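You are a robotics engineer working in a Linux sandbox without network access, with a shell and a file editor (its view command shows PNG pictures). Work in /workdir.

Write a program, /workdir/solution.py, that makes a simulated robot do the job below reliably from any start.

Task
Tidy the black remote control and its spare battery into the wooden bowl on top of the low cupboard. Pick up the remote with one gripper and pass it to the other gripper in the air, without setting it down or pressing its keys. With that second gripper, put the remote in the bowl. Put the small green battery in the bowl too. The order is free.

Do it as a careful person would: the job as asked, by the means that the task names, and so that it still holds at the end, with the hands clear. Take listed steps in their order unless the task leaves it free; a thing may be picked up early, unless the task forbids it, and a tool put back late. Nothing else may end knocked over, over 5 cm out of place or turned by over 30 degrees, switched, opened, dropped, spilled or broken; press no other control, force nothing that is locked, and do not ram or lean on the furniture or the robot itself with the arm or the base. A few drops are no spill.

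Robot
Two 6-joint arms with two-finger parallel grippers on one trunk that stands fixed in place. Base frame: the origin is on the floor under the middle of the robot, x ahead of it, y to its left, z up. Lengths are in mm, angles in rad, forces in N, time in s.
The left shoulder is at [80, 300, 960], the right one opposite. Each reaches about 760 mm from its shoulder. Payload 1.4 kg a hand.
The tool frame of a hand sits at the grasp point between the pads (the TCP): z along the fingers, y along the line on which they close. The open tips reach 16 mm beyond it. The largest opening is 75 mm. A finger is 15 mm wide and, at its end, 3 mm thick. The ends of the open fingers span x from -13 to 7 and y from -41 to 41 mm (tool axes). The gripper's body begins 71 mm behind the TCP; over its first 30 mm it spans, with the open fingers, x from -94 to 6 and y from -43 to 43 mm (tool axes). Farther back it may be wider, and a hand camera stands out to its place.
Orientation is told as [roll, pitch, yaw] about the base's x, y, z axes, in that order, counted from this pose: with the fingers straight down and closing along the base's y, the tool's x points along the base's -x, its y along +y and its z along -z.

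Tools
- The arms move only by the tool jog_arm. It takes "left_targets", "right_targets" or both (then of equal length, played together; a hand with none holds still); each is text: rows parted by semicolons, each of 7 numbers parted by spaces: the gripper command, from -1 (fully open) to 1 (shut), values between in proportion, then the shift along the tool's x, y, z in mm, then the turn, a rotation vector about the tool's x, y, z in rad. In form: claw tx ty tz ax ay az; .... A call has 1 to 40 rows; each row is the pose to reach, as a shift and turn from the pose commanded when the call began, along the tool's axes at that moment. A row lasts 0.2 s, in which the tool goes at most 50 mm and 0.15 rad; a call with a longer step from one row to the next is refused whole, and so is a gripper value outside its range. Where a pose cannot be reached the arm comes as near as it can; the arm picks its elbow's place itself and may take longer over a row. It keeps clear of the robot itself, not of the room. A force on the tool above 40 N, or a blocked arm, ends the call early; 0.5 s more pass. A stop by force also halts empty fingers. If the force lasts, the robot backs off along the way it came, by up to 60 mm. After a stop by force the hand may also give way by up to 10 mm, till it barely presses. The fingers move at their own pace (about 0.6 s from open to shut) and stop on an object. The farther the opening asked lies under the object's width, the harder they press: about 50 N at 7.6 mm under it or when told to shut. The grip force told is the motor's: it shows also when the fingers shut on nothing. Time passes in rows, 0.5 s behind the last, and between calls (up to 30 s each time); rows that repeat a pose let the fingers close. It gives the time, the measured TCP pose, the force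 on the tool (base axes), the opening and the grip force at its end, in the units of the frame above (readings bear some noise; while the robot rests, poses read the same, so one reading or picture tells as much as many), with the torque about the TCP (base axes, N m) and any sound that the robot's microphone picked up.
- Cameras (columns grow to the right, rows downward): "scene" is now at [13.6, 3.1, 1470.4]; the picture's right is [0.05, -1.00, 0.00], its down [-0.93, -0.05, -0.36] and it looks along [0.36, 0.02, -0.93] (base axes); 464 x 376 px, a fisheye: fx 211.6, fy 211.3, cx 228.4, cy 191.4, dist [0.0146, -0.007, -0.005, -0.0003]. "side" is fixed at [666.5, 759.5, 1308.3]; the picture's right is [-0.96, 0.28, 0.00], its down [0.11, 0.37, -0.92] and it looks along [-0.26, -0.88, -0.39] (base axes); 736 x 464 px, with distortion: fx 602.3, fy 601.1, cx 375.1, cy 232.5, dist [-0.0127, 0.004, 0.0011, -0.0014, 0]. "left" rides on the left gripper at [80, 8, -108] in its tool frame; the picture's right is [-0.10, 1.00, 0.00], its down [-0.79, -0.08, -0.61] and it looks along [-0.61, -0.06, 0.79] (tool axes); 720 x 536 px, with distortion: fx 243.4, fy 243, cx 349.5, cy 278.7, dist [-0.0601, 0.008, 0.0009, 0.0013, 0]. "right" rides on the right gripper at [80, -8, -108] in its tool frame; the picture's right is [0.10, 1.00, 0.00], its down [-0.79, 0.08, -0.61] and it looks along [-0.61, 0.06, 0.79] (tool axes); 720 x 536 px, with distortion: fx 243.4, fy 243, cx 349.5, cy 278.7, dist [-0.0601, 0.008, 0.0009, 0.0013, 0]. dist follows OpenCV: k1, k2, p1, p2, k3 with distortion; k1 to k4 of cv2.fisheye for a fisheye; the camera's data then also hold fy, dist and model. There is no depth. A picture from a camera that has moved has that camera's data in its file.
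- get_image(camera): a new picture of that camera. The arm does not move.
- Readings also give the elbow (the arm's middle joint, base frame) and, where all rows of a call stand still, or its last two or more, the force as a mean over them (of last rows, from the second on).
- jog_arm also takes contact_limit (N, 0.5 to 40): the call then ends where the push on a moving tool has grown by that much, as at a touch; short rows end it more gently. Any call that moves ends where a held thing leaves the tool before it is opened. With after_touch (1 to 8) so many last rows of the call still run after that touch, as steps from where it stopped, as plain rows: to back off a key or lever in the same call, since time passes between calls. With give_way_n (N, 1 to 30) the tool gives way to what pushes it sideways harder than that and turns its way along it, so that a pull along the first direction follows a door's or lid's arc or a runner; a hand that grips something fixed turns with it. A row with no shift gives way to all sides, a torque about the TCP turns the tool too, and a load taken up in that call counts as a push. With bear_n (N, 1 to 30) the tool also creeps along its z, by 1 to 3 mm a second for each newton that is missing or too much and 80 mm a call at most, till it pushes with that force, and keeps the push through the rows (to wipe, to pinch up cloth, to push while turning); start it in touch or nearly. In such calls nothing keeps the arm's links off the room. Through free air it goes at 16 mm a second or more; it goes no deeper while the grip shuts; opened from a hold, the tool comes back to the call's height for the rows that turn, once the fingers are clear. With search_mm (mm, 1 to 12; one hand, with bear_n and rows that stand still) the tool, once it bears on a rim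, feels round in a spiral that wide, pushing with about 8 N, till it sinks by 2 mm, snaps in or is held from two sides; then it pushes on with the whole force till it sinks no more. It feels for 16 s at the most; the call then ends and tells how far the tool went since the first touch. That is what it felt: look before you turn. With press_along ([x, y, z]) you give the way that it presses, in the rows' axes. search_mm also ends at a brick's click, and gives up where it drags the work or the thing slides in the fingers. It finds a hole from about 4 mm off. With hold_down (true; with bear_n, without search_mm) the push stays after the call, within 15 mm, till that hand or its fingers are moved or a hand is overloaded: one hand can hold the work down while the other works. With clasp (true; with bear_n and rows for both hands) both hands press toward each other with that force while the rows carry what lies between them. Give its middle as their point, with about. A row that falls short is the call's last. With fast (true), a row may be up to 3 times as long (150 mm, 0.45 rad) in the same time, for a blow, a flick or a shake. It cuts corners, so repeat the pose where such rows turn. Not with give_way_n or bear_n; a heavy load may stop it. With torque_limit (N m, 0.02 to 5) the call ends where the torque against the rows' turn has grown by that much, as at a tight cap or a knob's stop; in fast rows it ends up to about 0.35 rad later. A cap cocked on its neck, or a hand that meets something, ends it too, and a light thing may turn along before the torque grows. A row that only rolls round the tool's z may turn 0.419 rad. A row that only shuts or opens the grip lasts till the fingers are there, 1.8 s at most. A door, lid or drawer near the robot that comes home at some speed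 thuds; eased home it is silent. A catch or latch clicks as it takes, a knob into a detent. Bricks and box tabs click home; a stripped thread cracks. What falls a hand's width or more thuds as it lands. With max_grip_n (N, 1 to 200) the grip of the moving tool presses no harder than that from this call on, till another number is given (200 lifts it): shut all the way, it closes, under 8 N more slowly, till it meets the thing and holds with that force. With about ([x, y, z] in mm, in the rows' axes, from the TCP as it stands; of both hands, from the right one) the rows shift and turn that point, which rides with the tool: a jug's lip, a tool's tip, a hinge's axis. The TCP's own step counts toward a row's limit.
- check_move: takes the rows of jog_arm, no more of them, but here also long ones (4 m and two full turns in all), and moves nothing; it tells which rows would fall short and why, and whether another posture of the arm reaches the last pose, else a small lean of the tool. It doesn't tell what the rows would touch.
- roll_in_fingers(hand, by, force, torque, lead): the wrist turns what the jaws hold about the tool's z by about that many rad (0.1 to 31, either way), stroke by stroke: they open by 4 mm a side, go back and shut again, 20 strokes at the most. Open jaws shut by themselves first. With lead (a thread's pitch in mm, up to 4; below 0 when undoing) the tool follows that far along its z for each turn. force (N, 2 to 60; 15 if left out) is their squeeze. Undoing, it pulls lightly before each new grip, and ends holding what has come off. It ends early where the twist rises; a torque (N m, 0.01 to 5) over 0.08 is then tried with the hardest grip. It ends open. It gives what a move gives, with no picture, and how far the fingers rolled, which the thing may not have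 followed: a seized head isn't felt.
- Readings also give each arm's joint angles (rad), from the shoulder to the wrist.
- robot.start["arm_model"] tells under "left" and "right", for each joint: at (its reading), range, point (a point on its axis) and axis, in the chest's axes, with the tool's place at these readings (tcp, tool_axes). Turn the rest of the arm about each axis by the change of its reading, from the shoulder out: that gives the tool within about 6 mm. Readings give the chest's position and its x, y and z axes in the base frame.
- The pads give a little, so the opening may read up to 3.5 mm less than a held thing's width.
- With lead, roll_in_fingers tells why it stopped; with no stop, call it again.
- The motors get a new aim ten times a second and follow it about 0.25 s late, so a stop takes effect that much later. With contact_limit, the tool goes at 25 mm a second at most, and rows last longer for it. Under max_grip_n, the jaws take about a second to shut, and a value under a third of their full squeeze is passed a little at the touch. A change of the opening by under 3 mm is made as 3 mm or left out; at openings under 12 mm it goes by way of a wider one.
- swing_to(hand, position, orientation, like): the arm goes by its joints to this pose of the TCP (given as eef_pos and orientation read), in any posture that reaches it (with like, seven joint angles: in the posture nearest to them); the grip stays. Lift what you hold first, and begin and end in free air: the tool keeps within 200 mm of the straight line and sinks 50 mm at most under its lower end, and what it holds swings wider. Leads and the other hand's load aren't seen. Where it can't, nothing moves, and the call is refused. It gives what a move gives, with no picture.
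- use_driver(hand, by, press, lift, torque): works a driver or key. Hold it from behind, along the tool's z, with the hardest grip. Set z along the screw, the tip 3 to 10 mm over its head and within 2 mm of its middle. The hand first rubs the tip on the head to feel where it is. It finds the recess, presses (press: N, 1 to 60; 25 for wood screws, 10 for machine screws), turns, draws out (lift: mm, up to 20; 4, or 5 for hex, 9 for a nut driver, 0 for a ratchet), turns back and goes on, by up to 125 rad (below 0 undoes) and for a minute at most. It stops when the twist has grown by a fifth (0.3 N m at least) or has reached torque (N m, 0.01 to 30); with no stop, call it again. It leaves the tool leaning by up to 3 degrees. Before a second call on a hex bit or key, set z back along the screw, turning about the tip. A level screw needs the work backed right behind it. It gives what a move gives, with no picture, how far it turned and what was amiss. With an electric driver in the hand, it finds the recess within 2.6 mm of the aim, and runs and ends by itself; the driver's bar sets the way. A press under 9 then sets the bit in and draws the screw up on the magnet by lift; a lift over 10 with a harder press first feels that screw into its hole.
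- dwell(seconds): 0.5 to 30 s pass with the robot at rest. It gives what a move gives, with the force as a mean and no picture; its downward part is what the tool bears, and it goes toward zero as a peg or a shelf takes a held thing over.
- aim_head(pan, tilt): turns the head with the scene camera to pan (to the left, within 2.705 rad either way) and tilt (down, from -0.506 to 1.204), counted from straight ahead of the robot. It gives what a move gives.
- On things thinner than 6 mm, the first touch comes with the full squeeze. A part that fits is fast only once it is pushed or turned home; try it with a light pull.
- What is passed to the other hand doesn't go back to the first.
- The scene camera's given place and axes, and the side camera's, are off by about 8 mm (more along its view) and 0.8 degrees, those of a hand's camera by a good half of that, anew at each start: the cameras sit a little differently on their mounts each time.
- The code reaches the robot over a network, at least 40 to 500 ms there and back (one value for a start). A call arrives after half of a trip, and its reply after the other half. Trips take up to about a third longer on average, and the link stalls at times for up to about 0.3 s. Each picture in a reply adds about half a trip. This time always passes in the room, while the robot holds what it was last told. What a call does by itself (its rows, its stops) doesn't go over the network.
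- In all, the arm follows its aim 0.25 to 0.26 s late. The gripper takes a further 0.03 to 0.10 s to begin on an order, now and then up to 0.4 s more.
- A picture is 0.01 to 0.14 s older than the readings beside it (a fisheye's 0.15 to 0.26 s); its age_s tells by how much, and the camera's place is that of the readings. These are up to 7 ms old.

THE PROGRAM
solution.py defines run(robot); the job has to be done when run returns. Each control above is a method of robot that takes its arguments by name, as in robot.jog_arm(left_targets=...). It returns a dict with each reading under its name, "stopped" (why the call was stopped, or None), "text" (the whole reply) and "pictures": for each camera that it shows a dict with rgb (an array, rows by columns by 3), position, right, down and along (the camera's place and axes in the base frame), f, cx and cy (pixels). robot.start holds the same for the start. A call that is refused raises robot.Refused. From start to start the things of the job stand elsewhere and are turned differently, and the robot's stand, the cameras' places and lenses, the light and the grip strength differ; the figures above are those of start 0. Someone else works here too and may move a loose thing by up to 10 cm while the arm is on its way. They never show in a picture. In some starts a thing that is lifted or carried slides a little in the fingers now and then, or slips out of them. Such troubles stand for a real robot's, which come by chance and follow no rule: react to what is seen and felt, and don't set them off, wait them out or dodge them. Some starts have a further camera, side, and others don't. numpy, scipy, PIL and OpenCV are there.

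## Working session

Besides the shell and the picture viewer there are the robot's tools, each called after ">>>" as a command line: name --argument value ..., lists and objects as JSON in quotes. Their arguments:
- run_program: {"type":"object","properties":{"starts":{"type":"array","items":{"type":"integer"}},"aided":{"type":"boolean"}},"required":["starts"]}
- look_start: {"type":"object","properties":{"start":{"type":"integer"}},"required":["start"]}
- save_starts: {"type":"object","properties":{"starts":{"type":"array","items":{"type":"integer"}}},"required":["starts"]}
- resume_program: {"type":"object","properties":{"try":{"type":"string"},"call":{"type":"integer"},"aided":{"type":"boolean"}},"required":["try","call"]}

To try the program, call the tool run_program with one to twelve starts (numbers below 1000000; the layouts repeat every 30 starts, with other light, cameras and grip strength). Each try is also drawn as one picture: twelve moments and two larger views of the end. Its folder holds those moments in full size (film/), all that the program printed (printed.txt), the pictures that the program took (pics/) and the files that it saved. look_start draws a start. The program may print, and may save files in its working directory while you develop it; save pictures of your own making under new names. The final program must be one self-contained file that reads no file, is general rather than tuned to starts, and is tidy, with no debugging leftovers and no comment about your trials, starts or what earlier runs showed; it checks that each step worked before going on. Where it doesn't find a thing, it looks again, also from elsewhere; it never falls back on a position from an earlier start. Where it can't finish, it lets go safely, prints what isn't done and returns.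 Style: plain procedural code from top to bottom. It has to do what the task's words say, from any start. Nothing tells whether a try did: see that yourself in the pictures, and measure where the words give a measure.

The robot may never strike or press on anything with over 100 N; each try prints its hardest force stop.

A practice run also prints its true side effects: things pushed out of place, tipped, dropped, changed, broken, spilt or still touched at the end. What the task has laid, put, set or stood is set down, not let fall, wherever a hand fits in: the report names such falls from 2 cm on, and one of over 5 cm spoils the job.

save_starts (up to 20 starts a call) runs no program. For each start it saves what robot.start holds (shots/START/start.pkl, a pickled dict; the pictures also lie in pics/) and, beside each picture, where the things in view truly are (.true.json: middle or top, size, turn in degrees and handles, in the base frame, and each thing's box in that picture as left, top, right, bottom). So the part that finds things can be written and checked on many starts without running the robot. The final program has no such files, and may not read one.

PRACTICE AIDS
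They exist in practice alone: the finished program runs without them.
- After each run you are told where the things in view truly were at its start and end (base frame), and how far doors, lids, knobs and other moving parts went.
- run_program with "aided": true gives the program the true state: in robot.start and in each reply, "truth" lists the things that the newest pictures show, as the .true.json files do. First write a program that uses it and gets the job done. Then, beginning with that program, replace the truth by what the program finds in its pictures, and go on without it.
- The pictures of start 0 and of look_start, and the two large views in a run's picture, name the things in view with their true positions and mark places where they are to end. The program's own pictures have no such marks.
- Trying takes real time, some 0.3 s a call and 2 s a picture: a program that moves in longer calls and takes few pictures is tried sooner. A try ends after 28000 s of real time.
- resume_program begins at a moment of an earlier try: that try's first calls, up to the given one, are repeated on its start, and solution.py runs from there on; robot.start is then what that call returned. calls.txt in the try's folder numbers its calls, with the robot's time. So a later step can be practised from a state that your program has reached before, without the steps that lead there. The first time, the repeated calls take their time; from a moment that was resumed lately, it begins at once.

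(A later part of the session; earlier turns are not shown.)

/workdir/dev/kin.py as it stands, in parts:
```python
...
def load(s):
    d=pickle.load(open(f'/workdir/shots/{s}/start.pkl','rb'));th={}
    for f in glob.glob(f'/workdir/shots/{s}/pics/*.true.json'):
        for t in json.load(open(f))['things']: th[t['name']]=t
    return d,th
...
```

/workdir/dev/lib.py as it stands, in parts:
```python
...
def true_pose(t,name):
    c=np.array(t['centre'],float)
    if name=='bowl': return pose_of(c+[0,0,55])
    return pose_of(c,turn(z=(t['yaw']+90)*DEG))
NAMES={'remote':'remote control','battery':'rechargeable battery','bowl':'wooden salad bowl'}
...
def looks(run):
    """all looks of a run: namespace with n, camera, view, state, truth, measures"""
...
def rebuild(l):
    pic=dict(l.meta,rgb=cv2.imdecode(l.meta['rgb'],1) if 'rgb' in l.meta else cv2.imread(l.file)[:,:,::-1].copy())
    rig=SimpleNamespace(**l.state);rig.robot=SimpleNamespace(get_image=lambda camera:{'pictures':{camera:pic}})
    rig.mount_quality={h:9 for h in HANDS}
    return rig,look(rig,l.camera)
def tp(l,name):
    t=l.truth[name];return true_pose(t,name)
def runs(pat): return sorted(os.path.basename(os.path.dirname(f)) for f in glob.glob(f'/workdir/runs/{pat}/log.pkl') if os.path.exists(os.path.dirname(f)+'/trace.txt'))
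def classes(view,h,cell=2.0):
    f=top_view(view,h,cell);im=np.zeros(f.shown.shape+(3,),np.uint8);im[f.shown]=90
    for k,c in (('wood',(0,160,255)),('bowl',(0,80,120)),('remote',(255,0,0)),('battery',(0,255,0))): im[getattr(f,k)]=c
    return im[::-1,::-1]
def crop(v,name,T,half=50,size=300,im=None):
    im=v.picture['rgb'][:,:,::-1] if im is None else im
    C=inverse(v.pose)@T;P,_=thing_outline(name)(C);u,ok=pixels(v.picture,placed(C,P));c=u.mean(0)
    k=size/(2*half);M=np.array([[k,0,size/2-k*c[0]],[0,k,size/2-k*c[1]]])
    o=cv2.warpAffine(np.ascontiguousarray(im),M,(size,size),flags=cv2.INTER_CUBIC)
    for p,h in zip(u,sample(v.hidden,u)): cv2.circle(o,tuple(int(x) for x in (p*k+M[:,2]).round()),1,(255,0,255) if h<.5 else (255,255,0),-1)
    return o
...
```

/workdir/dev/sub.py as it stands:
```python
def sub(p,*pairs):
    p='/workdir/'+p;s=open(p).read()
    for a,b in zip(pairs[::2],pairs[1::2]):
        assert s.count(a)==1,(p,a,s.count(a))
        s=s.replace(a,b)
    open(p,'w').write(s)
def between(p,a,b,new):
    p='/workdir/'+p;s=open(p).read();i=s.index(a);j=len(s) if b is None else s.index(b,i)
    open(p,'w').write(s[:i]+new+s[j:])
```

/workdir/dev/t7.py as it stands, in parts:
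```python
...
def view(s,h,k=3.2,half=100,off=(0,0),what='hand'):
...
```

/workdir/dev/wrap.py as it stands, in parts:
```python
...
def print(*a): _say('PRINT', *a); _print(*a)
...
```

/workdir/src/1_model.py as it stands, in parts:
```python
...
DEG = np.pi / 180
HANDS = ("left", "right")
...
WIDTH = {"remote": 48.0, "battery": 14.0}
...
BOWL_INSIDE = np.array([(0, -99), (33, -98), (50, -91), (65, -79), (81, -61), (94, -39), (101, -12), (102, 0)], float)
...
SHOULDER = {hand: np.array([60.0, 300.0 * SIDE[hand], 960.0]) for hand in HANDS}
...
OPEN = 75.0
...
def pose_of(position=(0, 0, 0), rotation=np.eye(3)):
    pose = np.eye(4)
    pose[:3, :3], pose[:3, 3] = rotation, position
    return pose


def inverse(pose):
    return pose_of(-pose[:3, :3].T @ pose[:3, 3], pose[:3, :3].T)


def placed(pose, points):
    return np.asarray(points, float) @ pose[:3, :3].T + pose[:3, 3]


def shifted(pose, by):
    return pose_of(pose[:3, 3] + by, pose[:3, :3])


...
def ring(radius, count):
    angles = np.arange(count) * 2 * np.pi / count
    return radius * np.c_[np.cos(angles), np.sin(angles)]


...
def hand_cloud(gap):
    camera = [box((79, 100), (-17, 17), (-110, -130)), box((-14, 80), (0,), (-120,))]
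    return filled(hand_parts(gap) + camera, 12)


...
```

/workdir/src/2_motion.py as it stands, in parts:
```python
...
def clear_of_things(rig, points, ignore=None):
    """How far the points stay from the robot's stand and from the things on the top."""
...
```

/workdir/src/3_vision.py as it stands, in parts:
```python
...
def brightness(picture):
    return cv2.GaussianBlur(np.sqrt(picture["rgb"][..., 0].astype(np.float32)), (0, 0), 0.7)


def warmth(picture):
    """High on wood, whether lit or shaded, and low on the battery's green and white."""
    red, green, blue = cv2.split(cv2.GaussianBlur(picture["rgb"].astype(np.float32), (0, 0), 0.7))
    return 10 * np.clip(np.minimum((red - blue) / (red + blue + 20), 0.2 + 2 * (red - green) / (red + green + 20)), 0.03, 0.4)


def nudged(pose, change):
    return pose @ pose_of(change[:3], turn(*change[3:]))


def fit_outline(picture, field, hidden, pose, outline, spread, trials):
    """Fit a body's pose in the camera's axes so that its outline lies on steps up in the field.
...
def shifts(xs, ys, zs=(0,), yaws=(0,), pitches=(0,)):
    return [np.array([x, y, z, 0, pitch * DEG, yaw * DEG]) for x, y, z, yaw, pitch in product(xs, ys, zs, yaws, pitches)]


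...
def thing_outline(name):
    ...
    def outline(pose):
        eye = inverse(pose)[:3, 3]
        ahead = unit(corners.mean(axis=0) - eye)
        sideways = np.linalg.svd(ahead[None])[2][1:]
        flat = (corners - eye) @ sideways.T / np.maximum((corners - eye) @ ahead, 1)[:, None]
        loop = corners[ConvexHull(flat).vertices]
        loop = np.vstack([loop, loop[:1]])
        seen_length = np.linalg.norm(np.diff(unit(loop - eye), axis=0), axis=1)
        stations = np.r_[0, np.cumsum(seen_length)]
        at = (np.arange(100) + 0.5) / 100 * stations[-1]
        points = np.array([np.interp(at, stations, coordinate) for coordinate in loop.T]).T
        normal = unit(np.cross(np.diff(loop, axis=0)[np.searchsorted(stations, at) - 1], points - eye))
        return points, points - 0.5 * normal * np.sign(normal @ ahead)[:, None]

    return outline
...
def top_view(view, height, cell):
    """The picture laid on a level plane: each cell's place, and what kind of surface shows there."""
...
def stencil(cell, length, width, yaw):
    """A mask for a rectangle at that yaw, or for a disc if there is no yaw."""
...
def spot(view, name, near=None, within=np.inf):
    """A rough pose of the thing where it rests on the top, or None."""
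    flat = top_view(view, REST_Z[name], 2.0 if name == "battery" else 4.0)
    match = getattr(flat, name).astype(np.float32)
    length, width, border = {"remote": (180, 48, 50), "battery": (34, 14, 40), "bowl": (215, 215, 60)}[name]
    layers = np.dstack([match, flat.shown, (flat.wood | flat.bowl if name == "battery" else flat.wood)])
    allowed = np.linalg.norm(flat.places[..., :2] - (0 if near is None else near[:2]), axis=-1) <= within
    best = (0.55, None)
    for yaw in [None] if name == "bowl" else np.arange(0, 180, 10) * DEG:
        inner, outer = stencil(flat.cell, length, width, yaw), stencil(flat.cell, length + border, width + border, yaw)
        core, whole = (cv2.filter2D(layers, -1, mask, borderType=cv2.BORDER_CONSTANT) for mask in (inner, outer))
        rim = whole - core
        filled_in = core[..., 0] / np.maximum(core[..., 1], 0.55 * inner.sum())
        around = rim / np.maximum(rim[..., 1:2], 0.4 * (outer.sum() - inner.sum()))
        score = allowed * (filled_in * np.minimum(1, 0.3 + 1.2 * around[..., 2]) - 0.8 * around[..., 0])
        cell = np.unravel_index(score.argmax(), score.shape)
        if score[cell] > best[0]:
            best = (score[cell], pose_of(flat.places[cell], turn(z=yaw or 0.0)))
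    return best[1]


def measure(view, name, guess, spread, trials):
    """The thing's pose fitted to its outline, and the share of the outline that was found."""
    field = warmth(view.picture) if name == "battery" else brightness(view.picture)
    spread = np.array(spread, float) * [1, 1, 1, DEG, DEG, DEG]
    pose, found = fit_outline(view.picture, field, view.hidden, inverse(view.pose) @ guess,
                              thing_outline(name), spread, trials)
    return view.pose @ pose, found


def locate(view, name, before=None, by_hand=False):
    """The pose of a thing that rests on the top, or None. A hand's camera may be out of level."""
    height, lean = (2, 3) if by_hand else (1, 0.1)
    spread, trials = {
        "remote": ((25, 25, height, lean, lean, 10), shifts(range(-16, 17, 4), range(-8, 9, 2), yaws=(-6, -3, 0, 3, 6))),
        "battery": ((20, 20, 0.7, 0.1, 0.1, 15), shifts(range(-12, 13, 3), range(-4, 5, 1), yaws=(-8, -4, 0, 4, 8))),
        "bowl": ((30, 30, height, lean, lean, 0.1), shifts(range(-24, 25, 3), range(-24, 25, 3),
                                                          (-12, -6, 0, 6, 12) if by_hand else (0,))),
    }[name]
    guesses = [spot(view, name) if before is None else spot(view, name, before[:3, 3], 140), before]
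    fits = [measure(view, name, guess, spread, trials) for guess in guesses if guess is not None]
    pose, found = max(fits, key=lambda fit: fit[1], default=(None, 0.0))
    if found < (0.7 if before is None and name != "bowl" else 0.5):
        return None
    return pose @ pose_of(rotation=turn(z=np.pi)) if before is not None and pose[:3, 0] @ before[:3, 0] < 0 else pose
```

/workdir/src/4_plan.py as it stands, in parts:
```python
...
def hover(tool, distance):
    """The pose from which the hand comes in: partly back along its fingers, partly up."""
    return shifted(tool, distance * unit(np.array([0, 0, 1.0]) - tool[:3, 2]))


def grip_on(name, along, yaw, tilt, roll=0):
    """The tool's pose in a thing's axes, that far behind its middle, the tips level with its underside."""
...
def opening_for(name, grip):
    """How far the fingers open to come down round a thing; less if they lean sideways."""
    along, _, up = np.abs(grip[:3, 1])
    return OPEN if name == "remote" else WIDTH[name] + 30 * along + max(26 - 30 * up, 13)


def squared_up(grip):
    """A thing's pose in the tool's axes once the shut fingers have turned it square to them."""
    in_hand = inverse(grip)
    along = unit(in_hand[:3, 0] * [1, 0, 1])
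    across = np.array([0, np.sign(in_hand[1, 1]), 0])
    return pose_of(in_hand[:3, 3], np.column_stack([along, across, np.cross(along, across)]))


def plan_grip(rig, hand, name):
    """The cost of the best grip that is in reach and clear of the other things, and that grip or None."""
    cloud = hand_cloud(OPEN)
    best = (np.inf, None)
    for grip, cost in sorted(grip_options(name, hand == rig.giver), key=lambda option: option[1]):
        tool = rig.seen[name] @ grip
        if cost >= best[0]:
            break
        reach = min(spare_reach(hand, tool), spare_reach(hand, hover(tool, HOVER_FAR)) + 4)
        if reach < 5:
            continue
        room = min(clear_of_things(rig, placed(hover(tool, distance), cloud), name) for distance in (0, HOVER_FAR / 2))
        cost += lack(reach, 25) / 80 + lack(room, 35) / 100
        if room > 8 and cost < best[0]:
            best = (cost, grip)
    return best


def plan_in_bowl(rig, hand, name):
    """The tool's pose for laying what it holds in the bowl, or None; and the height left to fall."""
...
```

View /workdir/dev/a.png

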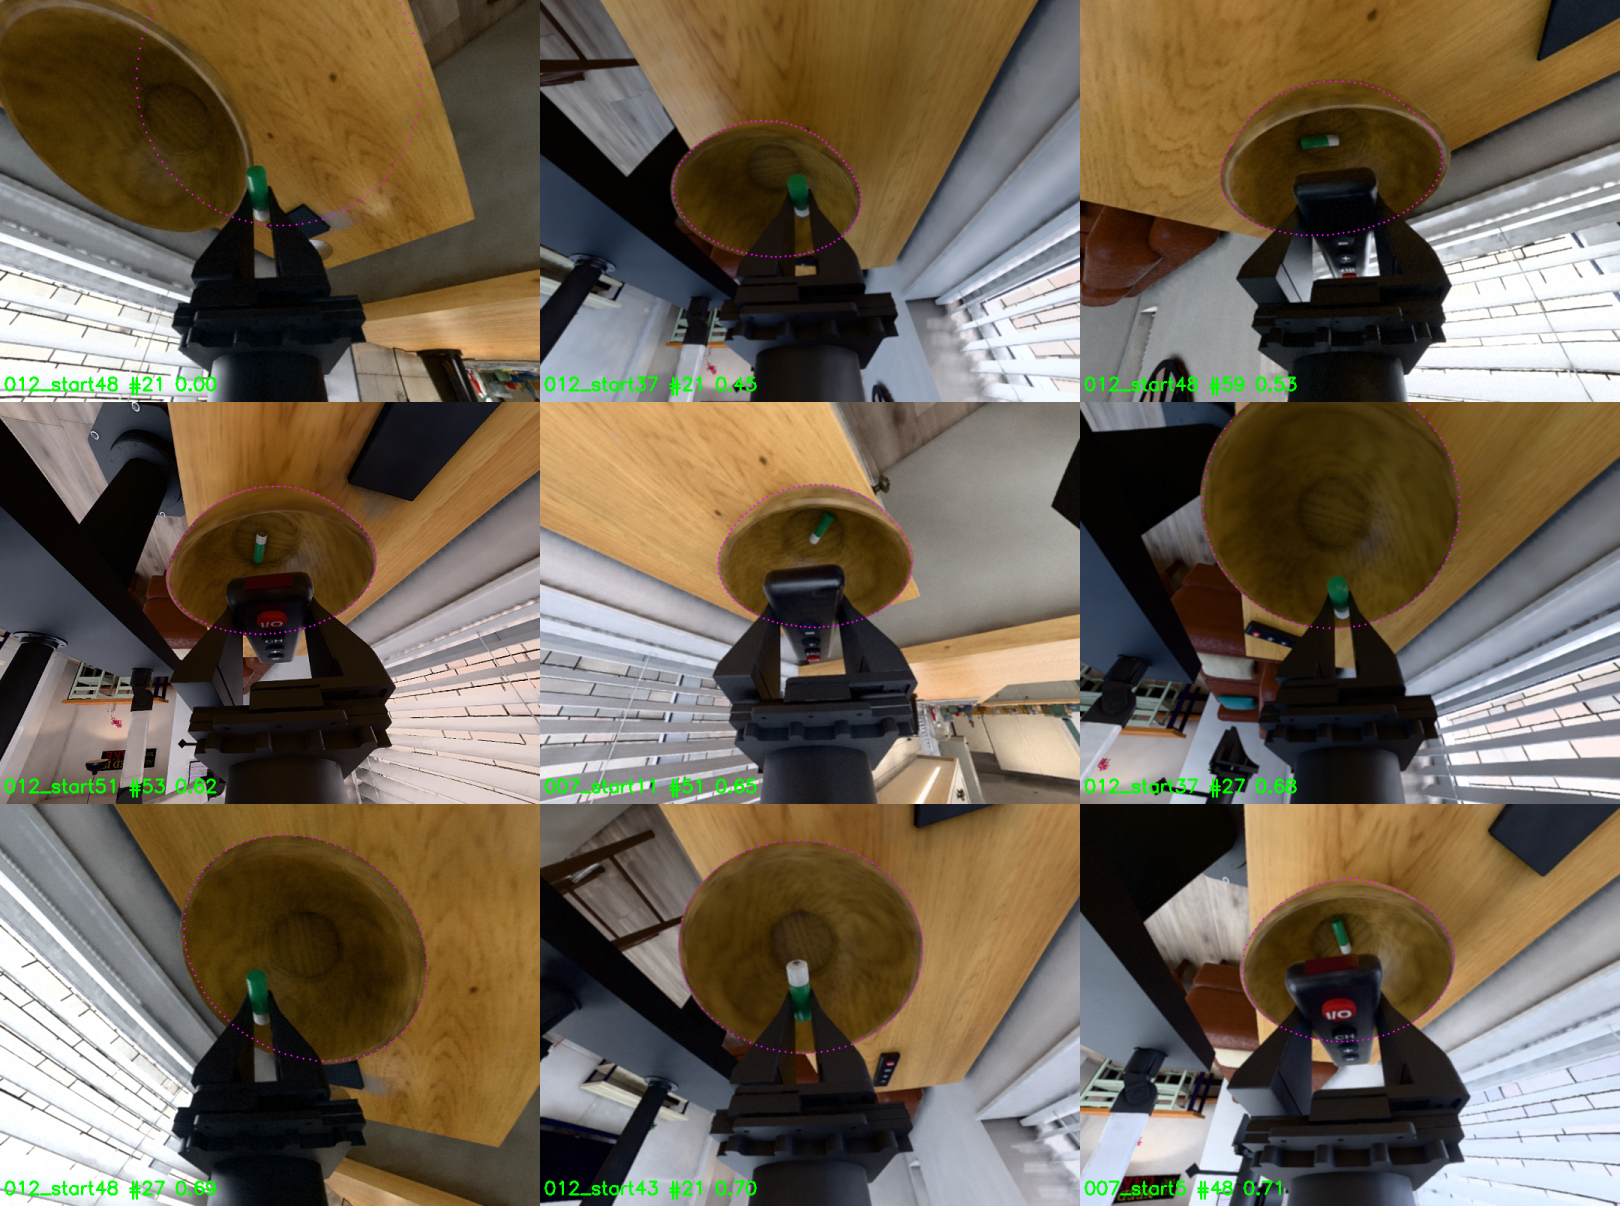

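```bash
cd /workdir/dev; cat > t27.py <<'E'
from lib import *
import lib
from multiprocessing import Pool
def fields(p):
    return {'old':brightness(p),'max':np.maximum(brightness(p),15.2-1.6*warmth(p)),'max2':np.maximum(brightness(p),17-2.0*warmth(p)),'sum':brightness(p)-1.0*warmth(p)}
def job(a):
    run,i=a; l=looks(run)[i]; rig,v=rebuild(l)
    ms=[m for m in l.measures if m[0]=='bowl']
    v.hidden=np.unpackbits(ms[0][4])[:v.hidden.size].reshape(v.hidden.shape).astype(np.float32)
    before=l.state['seen'].get('bowl',ms[-1][1])
    F=fields(v.picture); out=[]
    for k,f in F.items():
        lib.measure=lambda view,name,guess,spread,trials:(lambda r:(view.pose@r[0],r[1]))(fit_outline(view.picture,f,view.hidden,inverse(view.pose)@guess,thing_outline(name),np.array(spread,float)*[1,1,1,DEG,DEG,DEG],trials))
        hand=l.camera!='scene'
        g=[m[1] for m in ms]
        spread,trials=((30,30,2,3,3,.1) if hand else (30,30,1,.1,.1,.1)),shifts(range(-24,25,3),range(-24,25,3),(-12,-6,0,6,12) if hand else (0,))
        T,fo=max((lib.measure(v,'bowl',x,spread,trials) for x in g),key=lambda r:r[1])
        out.append((fo,T[:3,3]-tp(l,'bowl')[:3,3]))
    return run,l.n,l.camera,out
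J=[(run,i) for run in runs('01[12]_*')+runs('007_*') for i,l in enumerate(looks(run)) if any(m[0]=='bowl' for m in l.measures)]
print(os.cpu_count(),len(J))
R=Pool(4).map(job,J)
for cam in (True,False):
    A=np.array([[o[0] for o in r[3]] for r in R if (r[2]=='scene')==cam]); print('scene' if cam else 'hand','mean',A.mean(0).round(2).tolist(),'p10',np.percentile(A,10,axis=0).round(2).tolist(),'min',np.sort(A,0)[1].round(2).tolist())
for r in R:
    if min(o[0] for o in r[3])<0.7: print(r[0],r[1],r[2],' | '.join('%.2f %s'%(o[0],o[1].round()) for o in r[3]))
l=[l for l in looks('012_start48') if l.n==21][0]; rig,v=rebuild(l); cv2.imwrite('a.png',classes(v,910)); print(spot(v,'bowl'))
E
time python t27.py
```

```text
2 78
scene mean [0.9, 0.97, 0.97, 0.94] p10 [0.81, 0.92, 0.93, 0.86] min [0.7, 0.9, 0.91, 0.83]
hand mean [0.82, 0.87, 0.86, 0.84] p10 [0.67, 0.71, 0.75, 0.68] min [0.45, 0.51, 0.43, 0.47]
012_start37 21 left 0.45 [-1.  4. -1.] | 0.51 [-2.  6.  4.] | 0.49 [-2.  6.  2.] | 0.50 [-1.  5.  0.]
012_start37 27 left 0.68 [-2.  6. -0.] | 0.80 [-4.  7.  0.] | 0.86 [-4.  7. -0.] | 0.85 [-2.  6. -0.]
012_start43 21 left 0.70 [ 5. -2.  2.] | 0.84 [ 5. -2.  2.] | 0.79 [ 5. -2.  2.] | 0.77 [ 5. -2.  2.]
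012_start44 9 scene 0.64 [20.  1. -0.] | 1.00 [-2. -5. -1.] | 0.98 [-2. -5. -1.] | 1.00 [-2. -5. -1.]
012_start48 21 left 0.00 [-88.  72.  -1.] | 0.05 [-87.  75.  -2.] | 0.06 [-87.  75.  -2.] | 0.05 [-88.  74.  -2.]
012_start48 27 left 0.69 [ 3. -9. 10.] | 0.96 [ 3. -9. 13.] | 0.96 [ 3. -9. 13.] | 0.55 [ 3. -9.  2.]
012_start48 59 left 0.53 [  5. -11.   9.] | 0.51 [  5. -12.  11.] | 0.43 [28. -9. 16.] | 0.47 [ 28. -12.  14.]
012_start51 53 left 0.62 [-1. -2. -3.] | 0.62 [-2. -0.  3.] | 0.61 [-2. -2. -3.] | 0.68 [-2. -3. -3.]
007_start11 51 left 0.68 [-2.  5. -3.] | 0.85 [-3.  5. -2.] | 0.85 [-3.  5. -2.] | 0.91 [-3.  5. -3.]
007_start2 20 right 0.63 [-2.  6.  8.] | 0.73 [-1.  6.  9.] | 0.77 [-1.  6.  9.] | 0.65 [-1.  6.  8.]
[[  1.   0.   0. 510.]
 [  0.   1.   0. 436.]
 [  0.   0.   1. 910.]
 [  0.   0.   0.   1.]]
real	0m48.599s
user	1m33.513s
sys	0m0.650s
```

```bash
cd /workdir/dev; cat > t28.py <<'E'
from lib import *
ims=[]
for run,n in (('012_start37',21),('012_start48',59),('012_start51',53)):
    l=[l for l in looks(run) if l.n==n][0]; rig,v=rebuild(l); m=max(l.measures,key=lambda m:m[3])
    p=v.picture; f=np.maximum(brightness(p),15.2-1.6*warmth(p))
    g=cv2.cvtColor(np.clip((f-8)*32,0,255).astype(np.uint8),cv2.COLOR_GRAY2BGR)
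    ims+=[crop(v,'bowl',m[2],170,480),crop(v,'bowl',m[2],170,480,g)]
l=[l for l in looks('012_start48') if l.n==21][0]; rig,v=rebuild(l)
ims=ims[::2]+ims[1::2]
top=np.vstack([np.hstack(ims[:3]),np.hstack(ims[3:])]); c=classes(v,910); c=np.hstack([c,np.zeros((c.shape[0],top.shape[1]-c.shape[1],3),np.uint8)])
cv2.imwrite('a.png',np.vstack([top,c]))
E
python t28.py
```

```text
(no output)
```

View /workdir/dev/a.png

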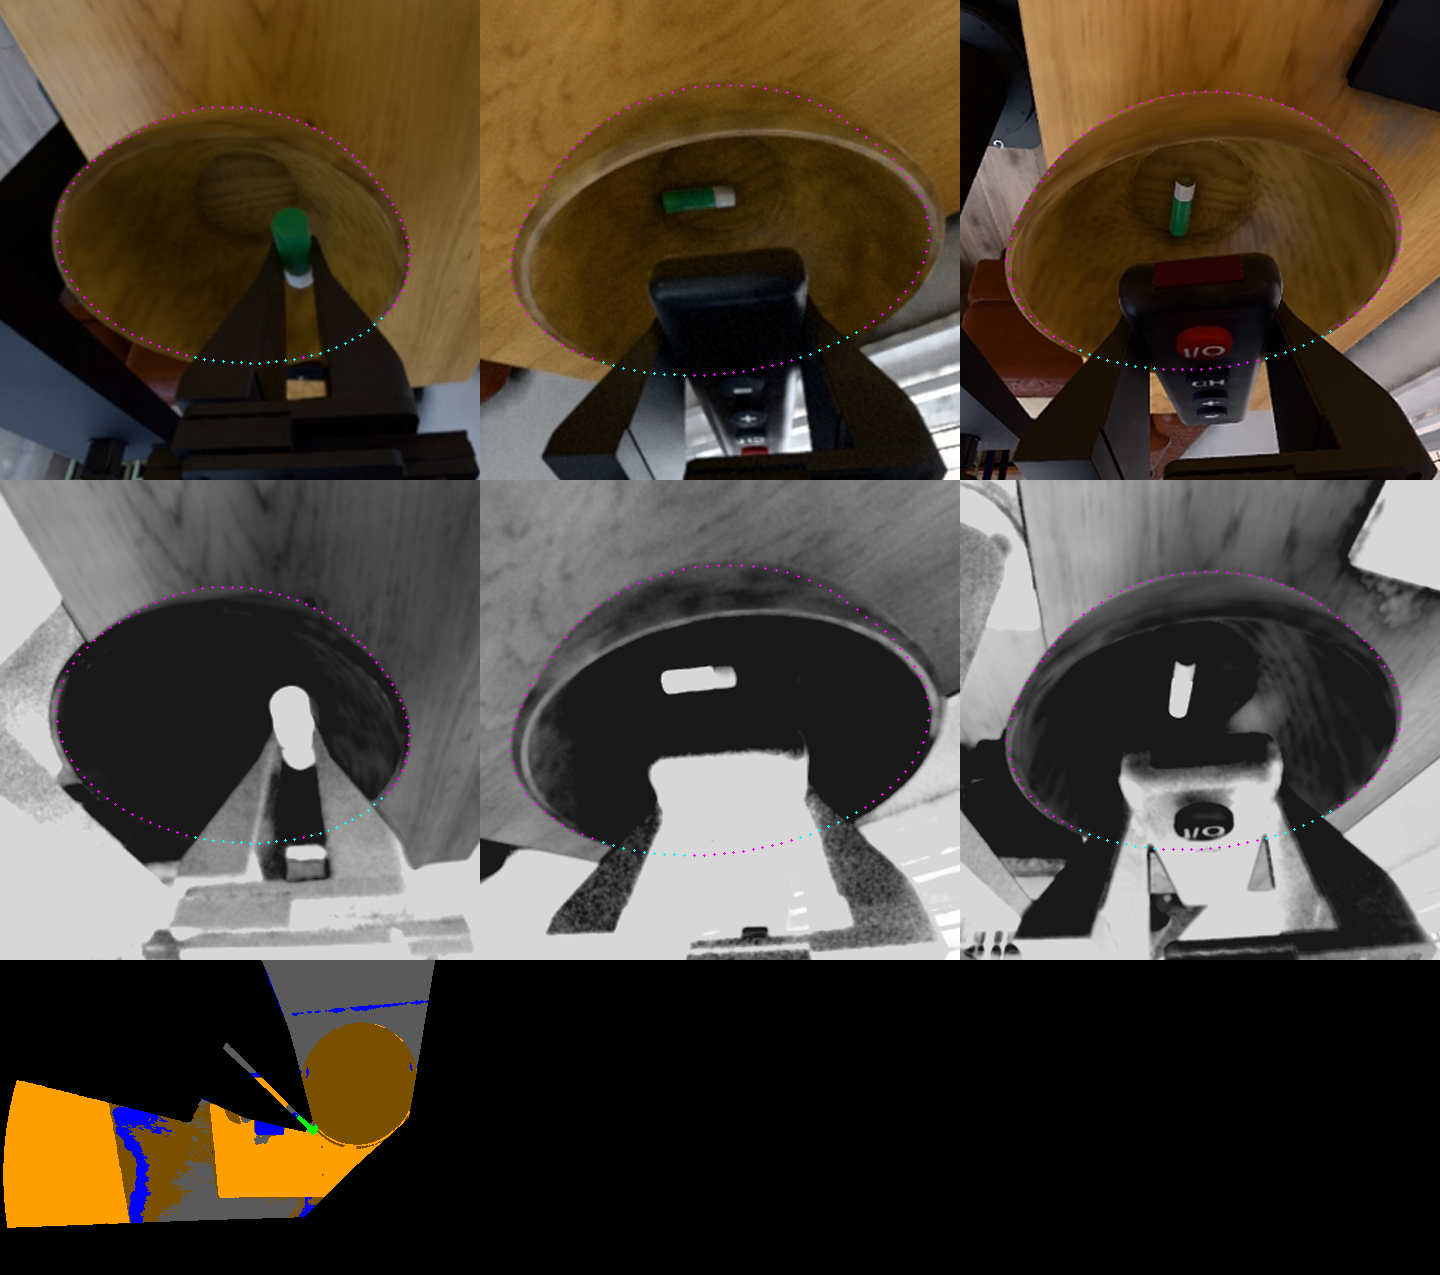

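```bash
cd /workdir/dev; cat > e1.py <<'E'
from sub import *
sub('src/3_vision.py',
'''def nudged(pose, change):''',
'''def edge_field(picture, name):
    """An image that is low on the thing and high on what is likely to be round it."""
    if name == "bowl":
        return np.maximum(brightness(picture), 15.2 - 1.6 * warmth(picture))
    return warmth(picture) if name == "battery" else brightness(picture)


def nudged(pose, change):''',
'''        return points, points - 0.5 * normal * np.sign(normal @ ahead)[:, None]
''',
'''        beside = points - 0.5 * normal * np.sign(normal @ ahead)[:, None]
        if name == "bowl":
            mouth = np.c_[ring(BOWL_INSIDE[-1, 0], 80), np.zeros(80)]
            mouth = mouth[np.argsort(-mouth @ eye)[:32]]
            points, beside = np.vstack([points, mouth]), np.vstack([beside, 1.005 * mouth])
        return points, beside
''',
'''    field = warmth(view.picture) if name == "battery" else brightness(view.picture)
''','',
'''fit_outline(view.picture, field, view.hidden''','''fit_outline(view.picture, edge_field(view.picture, name), view.hidden''',
'best = (0.55, None)','best = (0.45, None)',
'before[:3, 3], 140)','before[:3, 3], 160)',
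'''    if found < (0.7 if before is None and name != "bowl" else 0.5):''',
'''    if found < (0.4 if name == "bowl" else 0.7 if before is None else 0.5):''')
sub('src/4_plan.py',
'''    cloud = hand_cloud(OPEN)
    best = (np.inf, None)
    for grip''','''    best = (np.inf, None)
    for grip''',
'''        room = min(clear_of_things(rig, placed(hover(tool, distance), cloud), name)''','''        cloud = hand_cloud(5 * round(opening_for(name, grip) / 5))
        room = min(clear_of_things(rig, placed(hover(tool, distance), cloud), name)''')
E
python e1.py; cat > t29.py <<'E'
from lib import *
from multiprocessing import Pool
def job(a):
    run,i=a; l=looks(run)[i]; rig,v=rebuild(l)
    ms=[m for m in l.measures if m[0]=='bowl']
    v.hidden=np.unpackbits(ms[0][4])[:v.hidden.size].reshape(v.hidden.shape).astype(np.float32)
    hand=l.camera!='scene'
    F=[]; import lib; m0=lib.measure
    def m(*a): r=m0(*a); F.append(r[1]); return r
    lib.measure=m
    T=locate(v,'bowl',ms[-1][1] if hand else None,hand); lib.measure=m0
    old=max(ms,key=lambda m:m[3])
    return run,l.n,l.camera,F,None if T is None else (T[:3,3]-tp(l,'bowl')[:3,3]),None if T is None else T[:3,3]-old[2][:3,3]
J=[(run,i) for run in runs('01[12]_*')+runs('007_*') for i,l in enumerate(looks(run)) if any(m[0]=='bowl' for m in l.measures)]
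R=Pool(2).map(job,J)
for cam in (True,False): print(np.sort([max(r[3]) for r in R if (r[2]=='scene')==cam]).round(2).tolist())
for r in R:
    if r[4] is None or max(r[3])<0.65 or np.abs(r[5]).max()>4: print(r[:3],np.round(r[3],2).tolist(),r[4],r[5])
E
python t29.py; sed -n 1,25p t13.py
```

```text
[0.7, 0.72, 0.72, 0.73, 0.76, 0.78, 0.78, 0.82, 0.84, 0.85, 0.85, 0.89, 0.89, 0.89, 0.89, 0.9, 0.91, 0.92, 0.92, 0.92, 0.94, 0.95, 0.95, 0.97, 0.97, 0.98, 0.98, 0.99]
[0.04, 0.35, 0.42, 0.53, 0.58, 0.61, 0.61, 0.61, 0.63, 0.65, 0.66, 0.66, 0.67, 0.68, 0.71, 0.72, 0.73, 0.73, 0.73, 0.74, 0.74, 0.75, 0.75, 0.75, 0.76, 0.76, 0.76, 0.76, 0.77, 0.78, 0.79, 0.8, 0.82, 0.82, 0.82, 0.82, 0.82, 0.82, 0.84, 0.85, 0.85, 0.86, 0.88, 0.88, 0.89, 0.9, 0.92, 0.92, 0.94, 0.96]
('011_start10', 9, 'scene') [0.92] [ 8.6 10.9  1.3] [-6.5 -1.5  1.9]
('011_start10', 39, 'left') [0.65, 0.65] [ 2.5  3.9 -2.6] [-0.   0.   0.2]
('011_start2', 9, 'scene') [0.94] [-0.7 -3.2 -0.2] [-4.  -1.   1.7]
('011_start29', 21, 'left') [0.61, 0.6] [ 0.2 -2.8 -0.2] [-1.4 -0.1  0.2]
('012_start36', 9, 'scene') [0.89] [10.1 -0.9 -2.3] [-5.3 -1.9  5.5]
('012_start37', 9, 'scene') [0.82] [  4.7 -13.4  20.3] [-19.6  -5.8  19.4]
('012_start37', 21, 'left') [0.35, 0.07] None None
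('012_start37', 25, 'scene') [0.76] [  3.8 -13.2  20.8] [-7.3 -2.6  9.2]
('012_start37', 27, 'left') [0.61, 0.56] [-3.6  6.6  0.2] [-1.7  0.1  0.6]
('012_start38', 9, 'scene') [0.92] [ 6.2 -2.2  3.7] [-9.6 -3.1  3.4]
('012_start42', 9, 'scene') [0.85] [10.3 13.7  6.6] [-6.5 -1.2  6.4]
('012_start43', 21, 'left') [0.63, 0.28] [ 5.1 -2.4  2.2] [0.2 0.1 0.1]
('012_start44', 9, 'scene') [0.98] [-3.9 -5.4 -0.3] [-24.   -6.8   0.1]
('012_start47', 53, 'left') [0.59, 0.61] [ 1.1 -1.8  4.8] [-0.1 -0.2 -0.5]
('012_start48', 21, 'left') [0.04] None None
('012_start48', 25, 'scene') [0.73] [-15.4  12.   -0.3] [-4.7 -0.4  1.6]
('012_start48', 59, 'left') [0.58, 0.46] [ 5.  -5.1  9.5] [-0.3  5.8  0.8]
('012_start51', 53, 'left') [0.53, 0.53] [-1.4 -1.3 -3. ] [-0.1  0.2  0. ]
('007_start1', 9, 'scene') [0.89] [14.4 23.5 18.1] [-8.5 -3.2  7.7]
('007_start11', 9, 'scene') [0.95] [ 13.6 -19.8  -0.2] [-16.2 -10.6   1.5]
('007_start2', 9, 'scene') [0.9] [-0.7 -2.9 -0.3] [-14.   -2.6   9.1]
('007_start2', 20, 'right') [0.42] [-7.8 10.9 -5.7] [ -7.7   5.6 -16.6]
('007_start5', 9, 'scene') [0.85] [4.6 1.8 8.7] [-13.5  -3.8   9.1]
from lib import *
import sys
def now_for(hand,tool,gap):
    return {hand+'_eef_pos':tool[:3,3],hand+'_orientation':Rotation.from_matrix(tool[:3,:3]@attitude()).as_euler('xyz'),hand+'_finger_gap':gap}
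def desc(hand,T):
    A=T[:3,:3]@attitude(); y,p,r=Rotation.from_matrix(A).as_euler('ZYX',degrees=True)
    return '(%d %d %d y%d t%d r%d s%d)'%(*T[:3,3],y,-p,r,spare_reach(hand,T))
for s in map(int,sys.argv[1:]):
    d,th=kin.load(s);t=time.time()
    rig=SimpleNamespace(giver='right',seen={n:true_pose(th[NAMES[n]],n) for n in NAMES},in_hand={},now={})
    o=[str(s)]
    for h in HANDS:
        c,g=plan_grip(rig,h,'battery')
        if g is None: o.append(h[0]+' none');continue
        o.append(h[0]+desc(h,rig.seen['battery']@g))
        rig.in_hand[h]=squared_up(g);rig.now.update(now_for(h,rig.seen['battery']@g,12))
        T,fall=plan_in_bowl(rig,h,'battery')
        if T is None: o.append('nobowl');continue
        o.append('->'+desc(h,T)+'bz%d c%d'%((T@rig.in_hand[h])[2,3]-818,bowl_clearance(placed(T,hand_cloud(30)[hand_cloud(30)[:,2]<-8]),rig.seen['bowl'][:3,3],True)));break
    del rig.seen['battery']
    c,g=plan_grip(rig,'right','remote')
    if g is None: o.append('REMOTE none');g=grip_on('remote',68,0,38)
    else: o.append('R'+desc('right',rig.seen['remote']@g))
    R=rig.seen.pop('remote');rig.in_hand['right']=inverse(g);rig.now.update(now_for('right',R@g,46))
    M=plan_meeting(rig);tk=taking_grip(rig,R)
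```

```bash
cd /workdir/dev; cat > e1.py <<'E'
from sub import *
sub('src/3_vision.py',
'''        beside = points - 0.5 * normal * np.sign(normal @ ahead)[:, None]
        if name == "bowl":
            mouth = np.c_[ring(BOWL_INSIDE[-1, 0], 80), np.zeros(80)]
            mouth = mouth[np.argsort(-mouth @ eye)[:32]]
            points, beside = np.vstack([points, mouth]), np.vstack([beside, 1.005 * mouth])
        return points, beside
''','''        return points, points - 0.5 * normal * np.sign(normal @ ahead)[:, None]
''')
E
python e1.py; cat > t30.py <<'E'
from lib import *
l=[l for l in looks('012_start48') if l.n==21][0]; rig,v=rebuild(l)
flat=top_view(v,910,4.0); match=flat.bowl.astype(np.float32)
layers=np.dstack([match,flat.shown,flat.wood]); inner,outer=stencil(4,215,215,None),stencil(4,275,275,None)
core,whole=(cv2.filter2D(layers,-1,m,borderType=cv2.BORDER_CONSTANT) for m in (inner,outer)); rim=whole-core
fi=core[...,0]/np.maximum(core[...,1],.55*inner.sum()); ar=rim/np.maximum(rim[...,1:2],.4*(outer.sum()-inner.sum()))
for p in ((604,49),(612,30),(510,436)):
    c=(int((p[0]-250)/4),int((p[1]+520)/4)); print(p,fi[c],ar[c].round(2).tolist())
print(l.measures[0][1][:3,3])
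E
python t30.py
```

```text
(604, 49) 0.94416475 [0.6200000047683716, 1.0, 0.30000001192092896]
(612, 30) 0.9827264 [0.6800000071525574, 1.0, 0.23000000417232513]
(510, 436) 0.8451001 [0.25999999046325684, 1.0, 0.550000011920929]
[540.  145.4 908.7]
```

```bash
cd /workdir/dev; cat > e1.py <<'E'
from sub import *
sub('src/3_vision.py','"bowl": (215, 215, 60)}','"bowl": (215, 215, 130)}')
E
python e1.py; python t29.py | cut -c1-330 | grep -v scene; cat > t31.py <<'E'
from lib import *
from multiprocessing import Pool
LAY=[]
for s in range(30):
    d,th=kin.load(s if s!=4 else 34); LAY.append({n:true_pose(th[NAMES[n]],n) for n in NAMES})
pickle.dump(LAY,open('lay.pkl','wb'))
def job(a):
    dist,k=a; r=np.random.default_rng(k); L=LAY[k%30]
    while True:
        a=r.uniform(0,7); b=L['battery'][:3,3]*[1,1,0]+[dist*np.cos(a),dist*np.sin(a),910]
        if np.linalg.norm(b-L['bowl'][:3,3])<max(105,np.linalg.norm((L['bowl']-L['battery'])[:2,3])-dist+25): break
    rig=SimpleNamespace(giver='right',seen=dict(L,bowl=pose_of(b)),in_hand={},now={})
    return [plan_grip(rig,h,'battery')[1] is not None for h in HANDS]
print(np.sort([np.linalg.norm((L['bowl']-L['battery'])[:2,3]) for L in LAY]).round())
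print(np.sort([np.linalg.norm(L['bowl'][:2,3]-SHOULDER['left'][:2]) for L in LAY]).round())
for dist in (90,100,110,120,130,140,150):
    R=np.array(Pool(2).map(job,[(dist,k) for k in range(30)])); print(dist,'left',R[:,0].sum(),'right',R[:,1].sum(),'any',R.any(1).sum())
E
time python t31.py
```

```text
[0.89, 0.9, 0.91, 0.92, 0.92, 0.92, 0.95, 0.95, 0.95, 0.96, 0.97, 0.97, 0.97, 0.97, 0.99, 0.99, 0.99, 1.0, 1.0, 1.0, 1.0, 1.0, 1.0, 1.0, 1.0, 1.0, 1.0, 1.0]
[0.51, 0.54, 0.62, 0.68, 0.71, 0.71, 0.73, 0.79, 0.8, 0.82, 0.82, 0.83, 0.83, 0.84, 0.85, 0.85, 0.86, 0.86, 0.88, 0.88, 0.89, 0.91, 0.92, 0.93, 0.93, 0.93, 0.93, 0.93, 0.94, 0.95, 0.95, 0.96, 0.96, 0.96, 0.97, 0.97, 0.97, 0.97, 0.97, 0.98, 0.99, 0.99, 0.99, 1.0, 1.0, 1.0, 1.0, 1.0, 1.0, 1.0]
('012_start37', 21, 'left') [0.51, 0.1] [-2.2  5.8  3.6] [-0.8  1.5  4.2]
('012_start48', 21, 'left') [0.68, 0.05] [16.8 -8.7 13.1] [104.9 -81.   14.4]
('012_start48', 59, 'left') [0.73, 0.43] [ 4.  -6.1 12.4] [-1.3  4.8  3.7]
('012_start51', 53, 'left') [0.62] [-2.2 -0.   3.3] [-1.   1.5  6.3]
('007_start2', 20, 'right') [0.54] [-8.1 11.  -5.6] [ -8.    5.7 -16.5]
[153. 160. 172. 178. 182. 184. 189. 190. 205. 208. 212. 214. 217. 222. 224. 229. 232. 237. 240. 242. 256. 266. 267. 267. 268. 279. 305. 320. 357. 389.]
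[351. 355. 377. 381. 390. 394. 396. 398. 402. 434. 435. 438. 445. 447. 450. 453. 457. 459. 462. 463. 469. 474. 518. 529. 530. 550. 551. 570. 574. 577.]
90 left 0 right 0 any 0
100 left 0 right 0 any 0
110 left 9 right 11 any 18
120 left 19 right 26 any 27
130 left 22 right 29 any 29
140 left 22 right 29 any 29
150 left 23 right 30 any 30
real	0m28.868s
user	0m55.334s
sys	0m0.185s
```

```bash
cd /workdir/dev; cat > t32.py <<'E'
from lib import *
from multiprocessing import Pool
def job(dist):
    b=SHOULDER['left']*[1,1,0]+[dist*np.cos(-.2),dist*np.sin(-.2),910]; o=[]
    for name,g in [('battery',grip_on('battery',0,0,t)) for t in (-5,15,35)]+[('remote',shifted(grip_on('remote',a,0,25),[0,0,-6])) for a in (40,53,66,78)]:
        rig=SimpleNamespace(giver='right',seen=dict(bowl=pose_of(b)),in_hand={'left':squared_up(g)},now={'left_finger_gap':WIDTH[name]-1})
        T,fall=plan_in_bowl(rig,'left',name)
        if T is None: o.append('%16s'%'-'); continue
        P=T@rig.in_hand['left']
        o.append('f%3d r%3d sl%3d'%(fall,np.linalg.norm((P[:3,3]-b)[:2]),np.degrees(np.arcsin(P[2,0]))))
    return '%d  '%dist+' | '.join(o)
print('\n'.join(Pool(2).map(job,[260,300,350,450,520,560,590,620,650,680,710])))
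E
time python t32.py
```

```text
260  f  7 r  8 sl 13 | f  4 r 11 sl -7 | f 10 r  4 sl-23 | f  1 r  3 sl -2 | f  0 r  2 sl -3 | f  0 r  3 sl -7 |                -
300  f  7 r 11 sl 12 | f  4 r 11 sl -7 | f 10 r  4 sl-23 | f -1 r  1 sl  0 | f  0 r  2 sl -3 | f  1 r  4 sl -6 | f  5 r  8 sl -9
350  f  7 r  8 sl 13 | f  4 r 11 sl -7 | f 10 r  4 sl-23 | f  0 r  3 sl  0 | f  0 r  2 sl -3 | f  0 r  4 sl -6 |                -
450  f  7 r  8 sl 13 | f  4 r 11 sl -7 | f 10 r  4 sl-23 | f -2 r  1 sl -1 | f  0 r  2 sl -5 | f  0 r  3 sl -7 | f  4 r  6 sl -9
520  f  9 r 16 sl 12 | f  6 r 24 sl -6 | f 11 r 14 sl-23 | f  0 r  1 sl  1 | f  0 r  2 sl -3 | f  0 r  3 sl -7 | f  3 r  6 sl-10
560  f 12 r 24 sl 10 | f  7 r 29 sl-10 | f 12 r 28 sl-24 | f -1 r  1 sl  0 | f  0 r  2 sl -3 | f  1 r  6 sl -4 |                -
590  f 15 r 31 sl  9 | f 12 r 33 sl -8 | f 14 r 38 sl-26 | f  0 r  1 sl  3 | f  2 r  5 sl  0 | f  2 r  7 sl -2 |                -
620  f 18 r 31 sl 10 | f 19 r 43 sl -9 | f 20 r 23 sl-19 | f  4 r  7 sl  7 | f  2 r  5 sl  6 |                - |                -
650                 - | f 24 r 48 sl -9 |                - |                - |                - |                - |                -
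680                 - |                - |                - |                - |                - |                - |                -
710                 - |                - |                - |                - |                - |                - |                -
real	0m13.612s
user	0m24.575s
sys	0m0.063s
```

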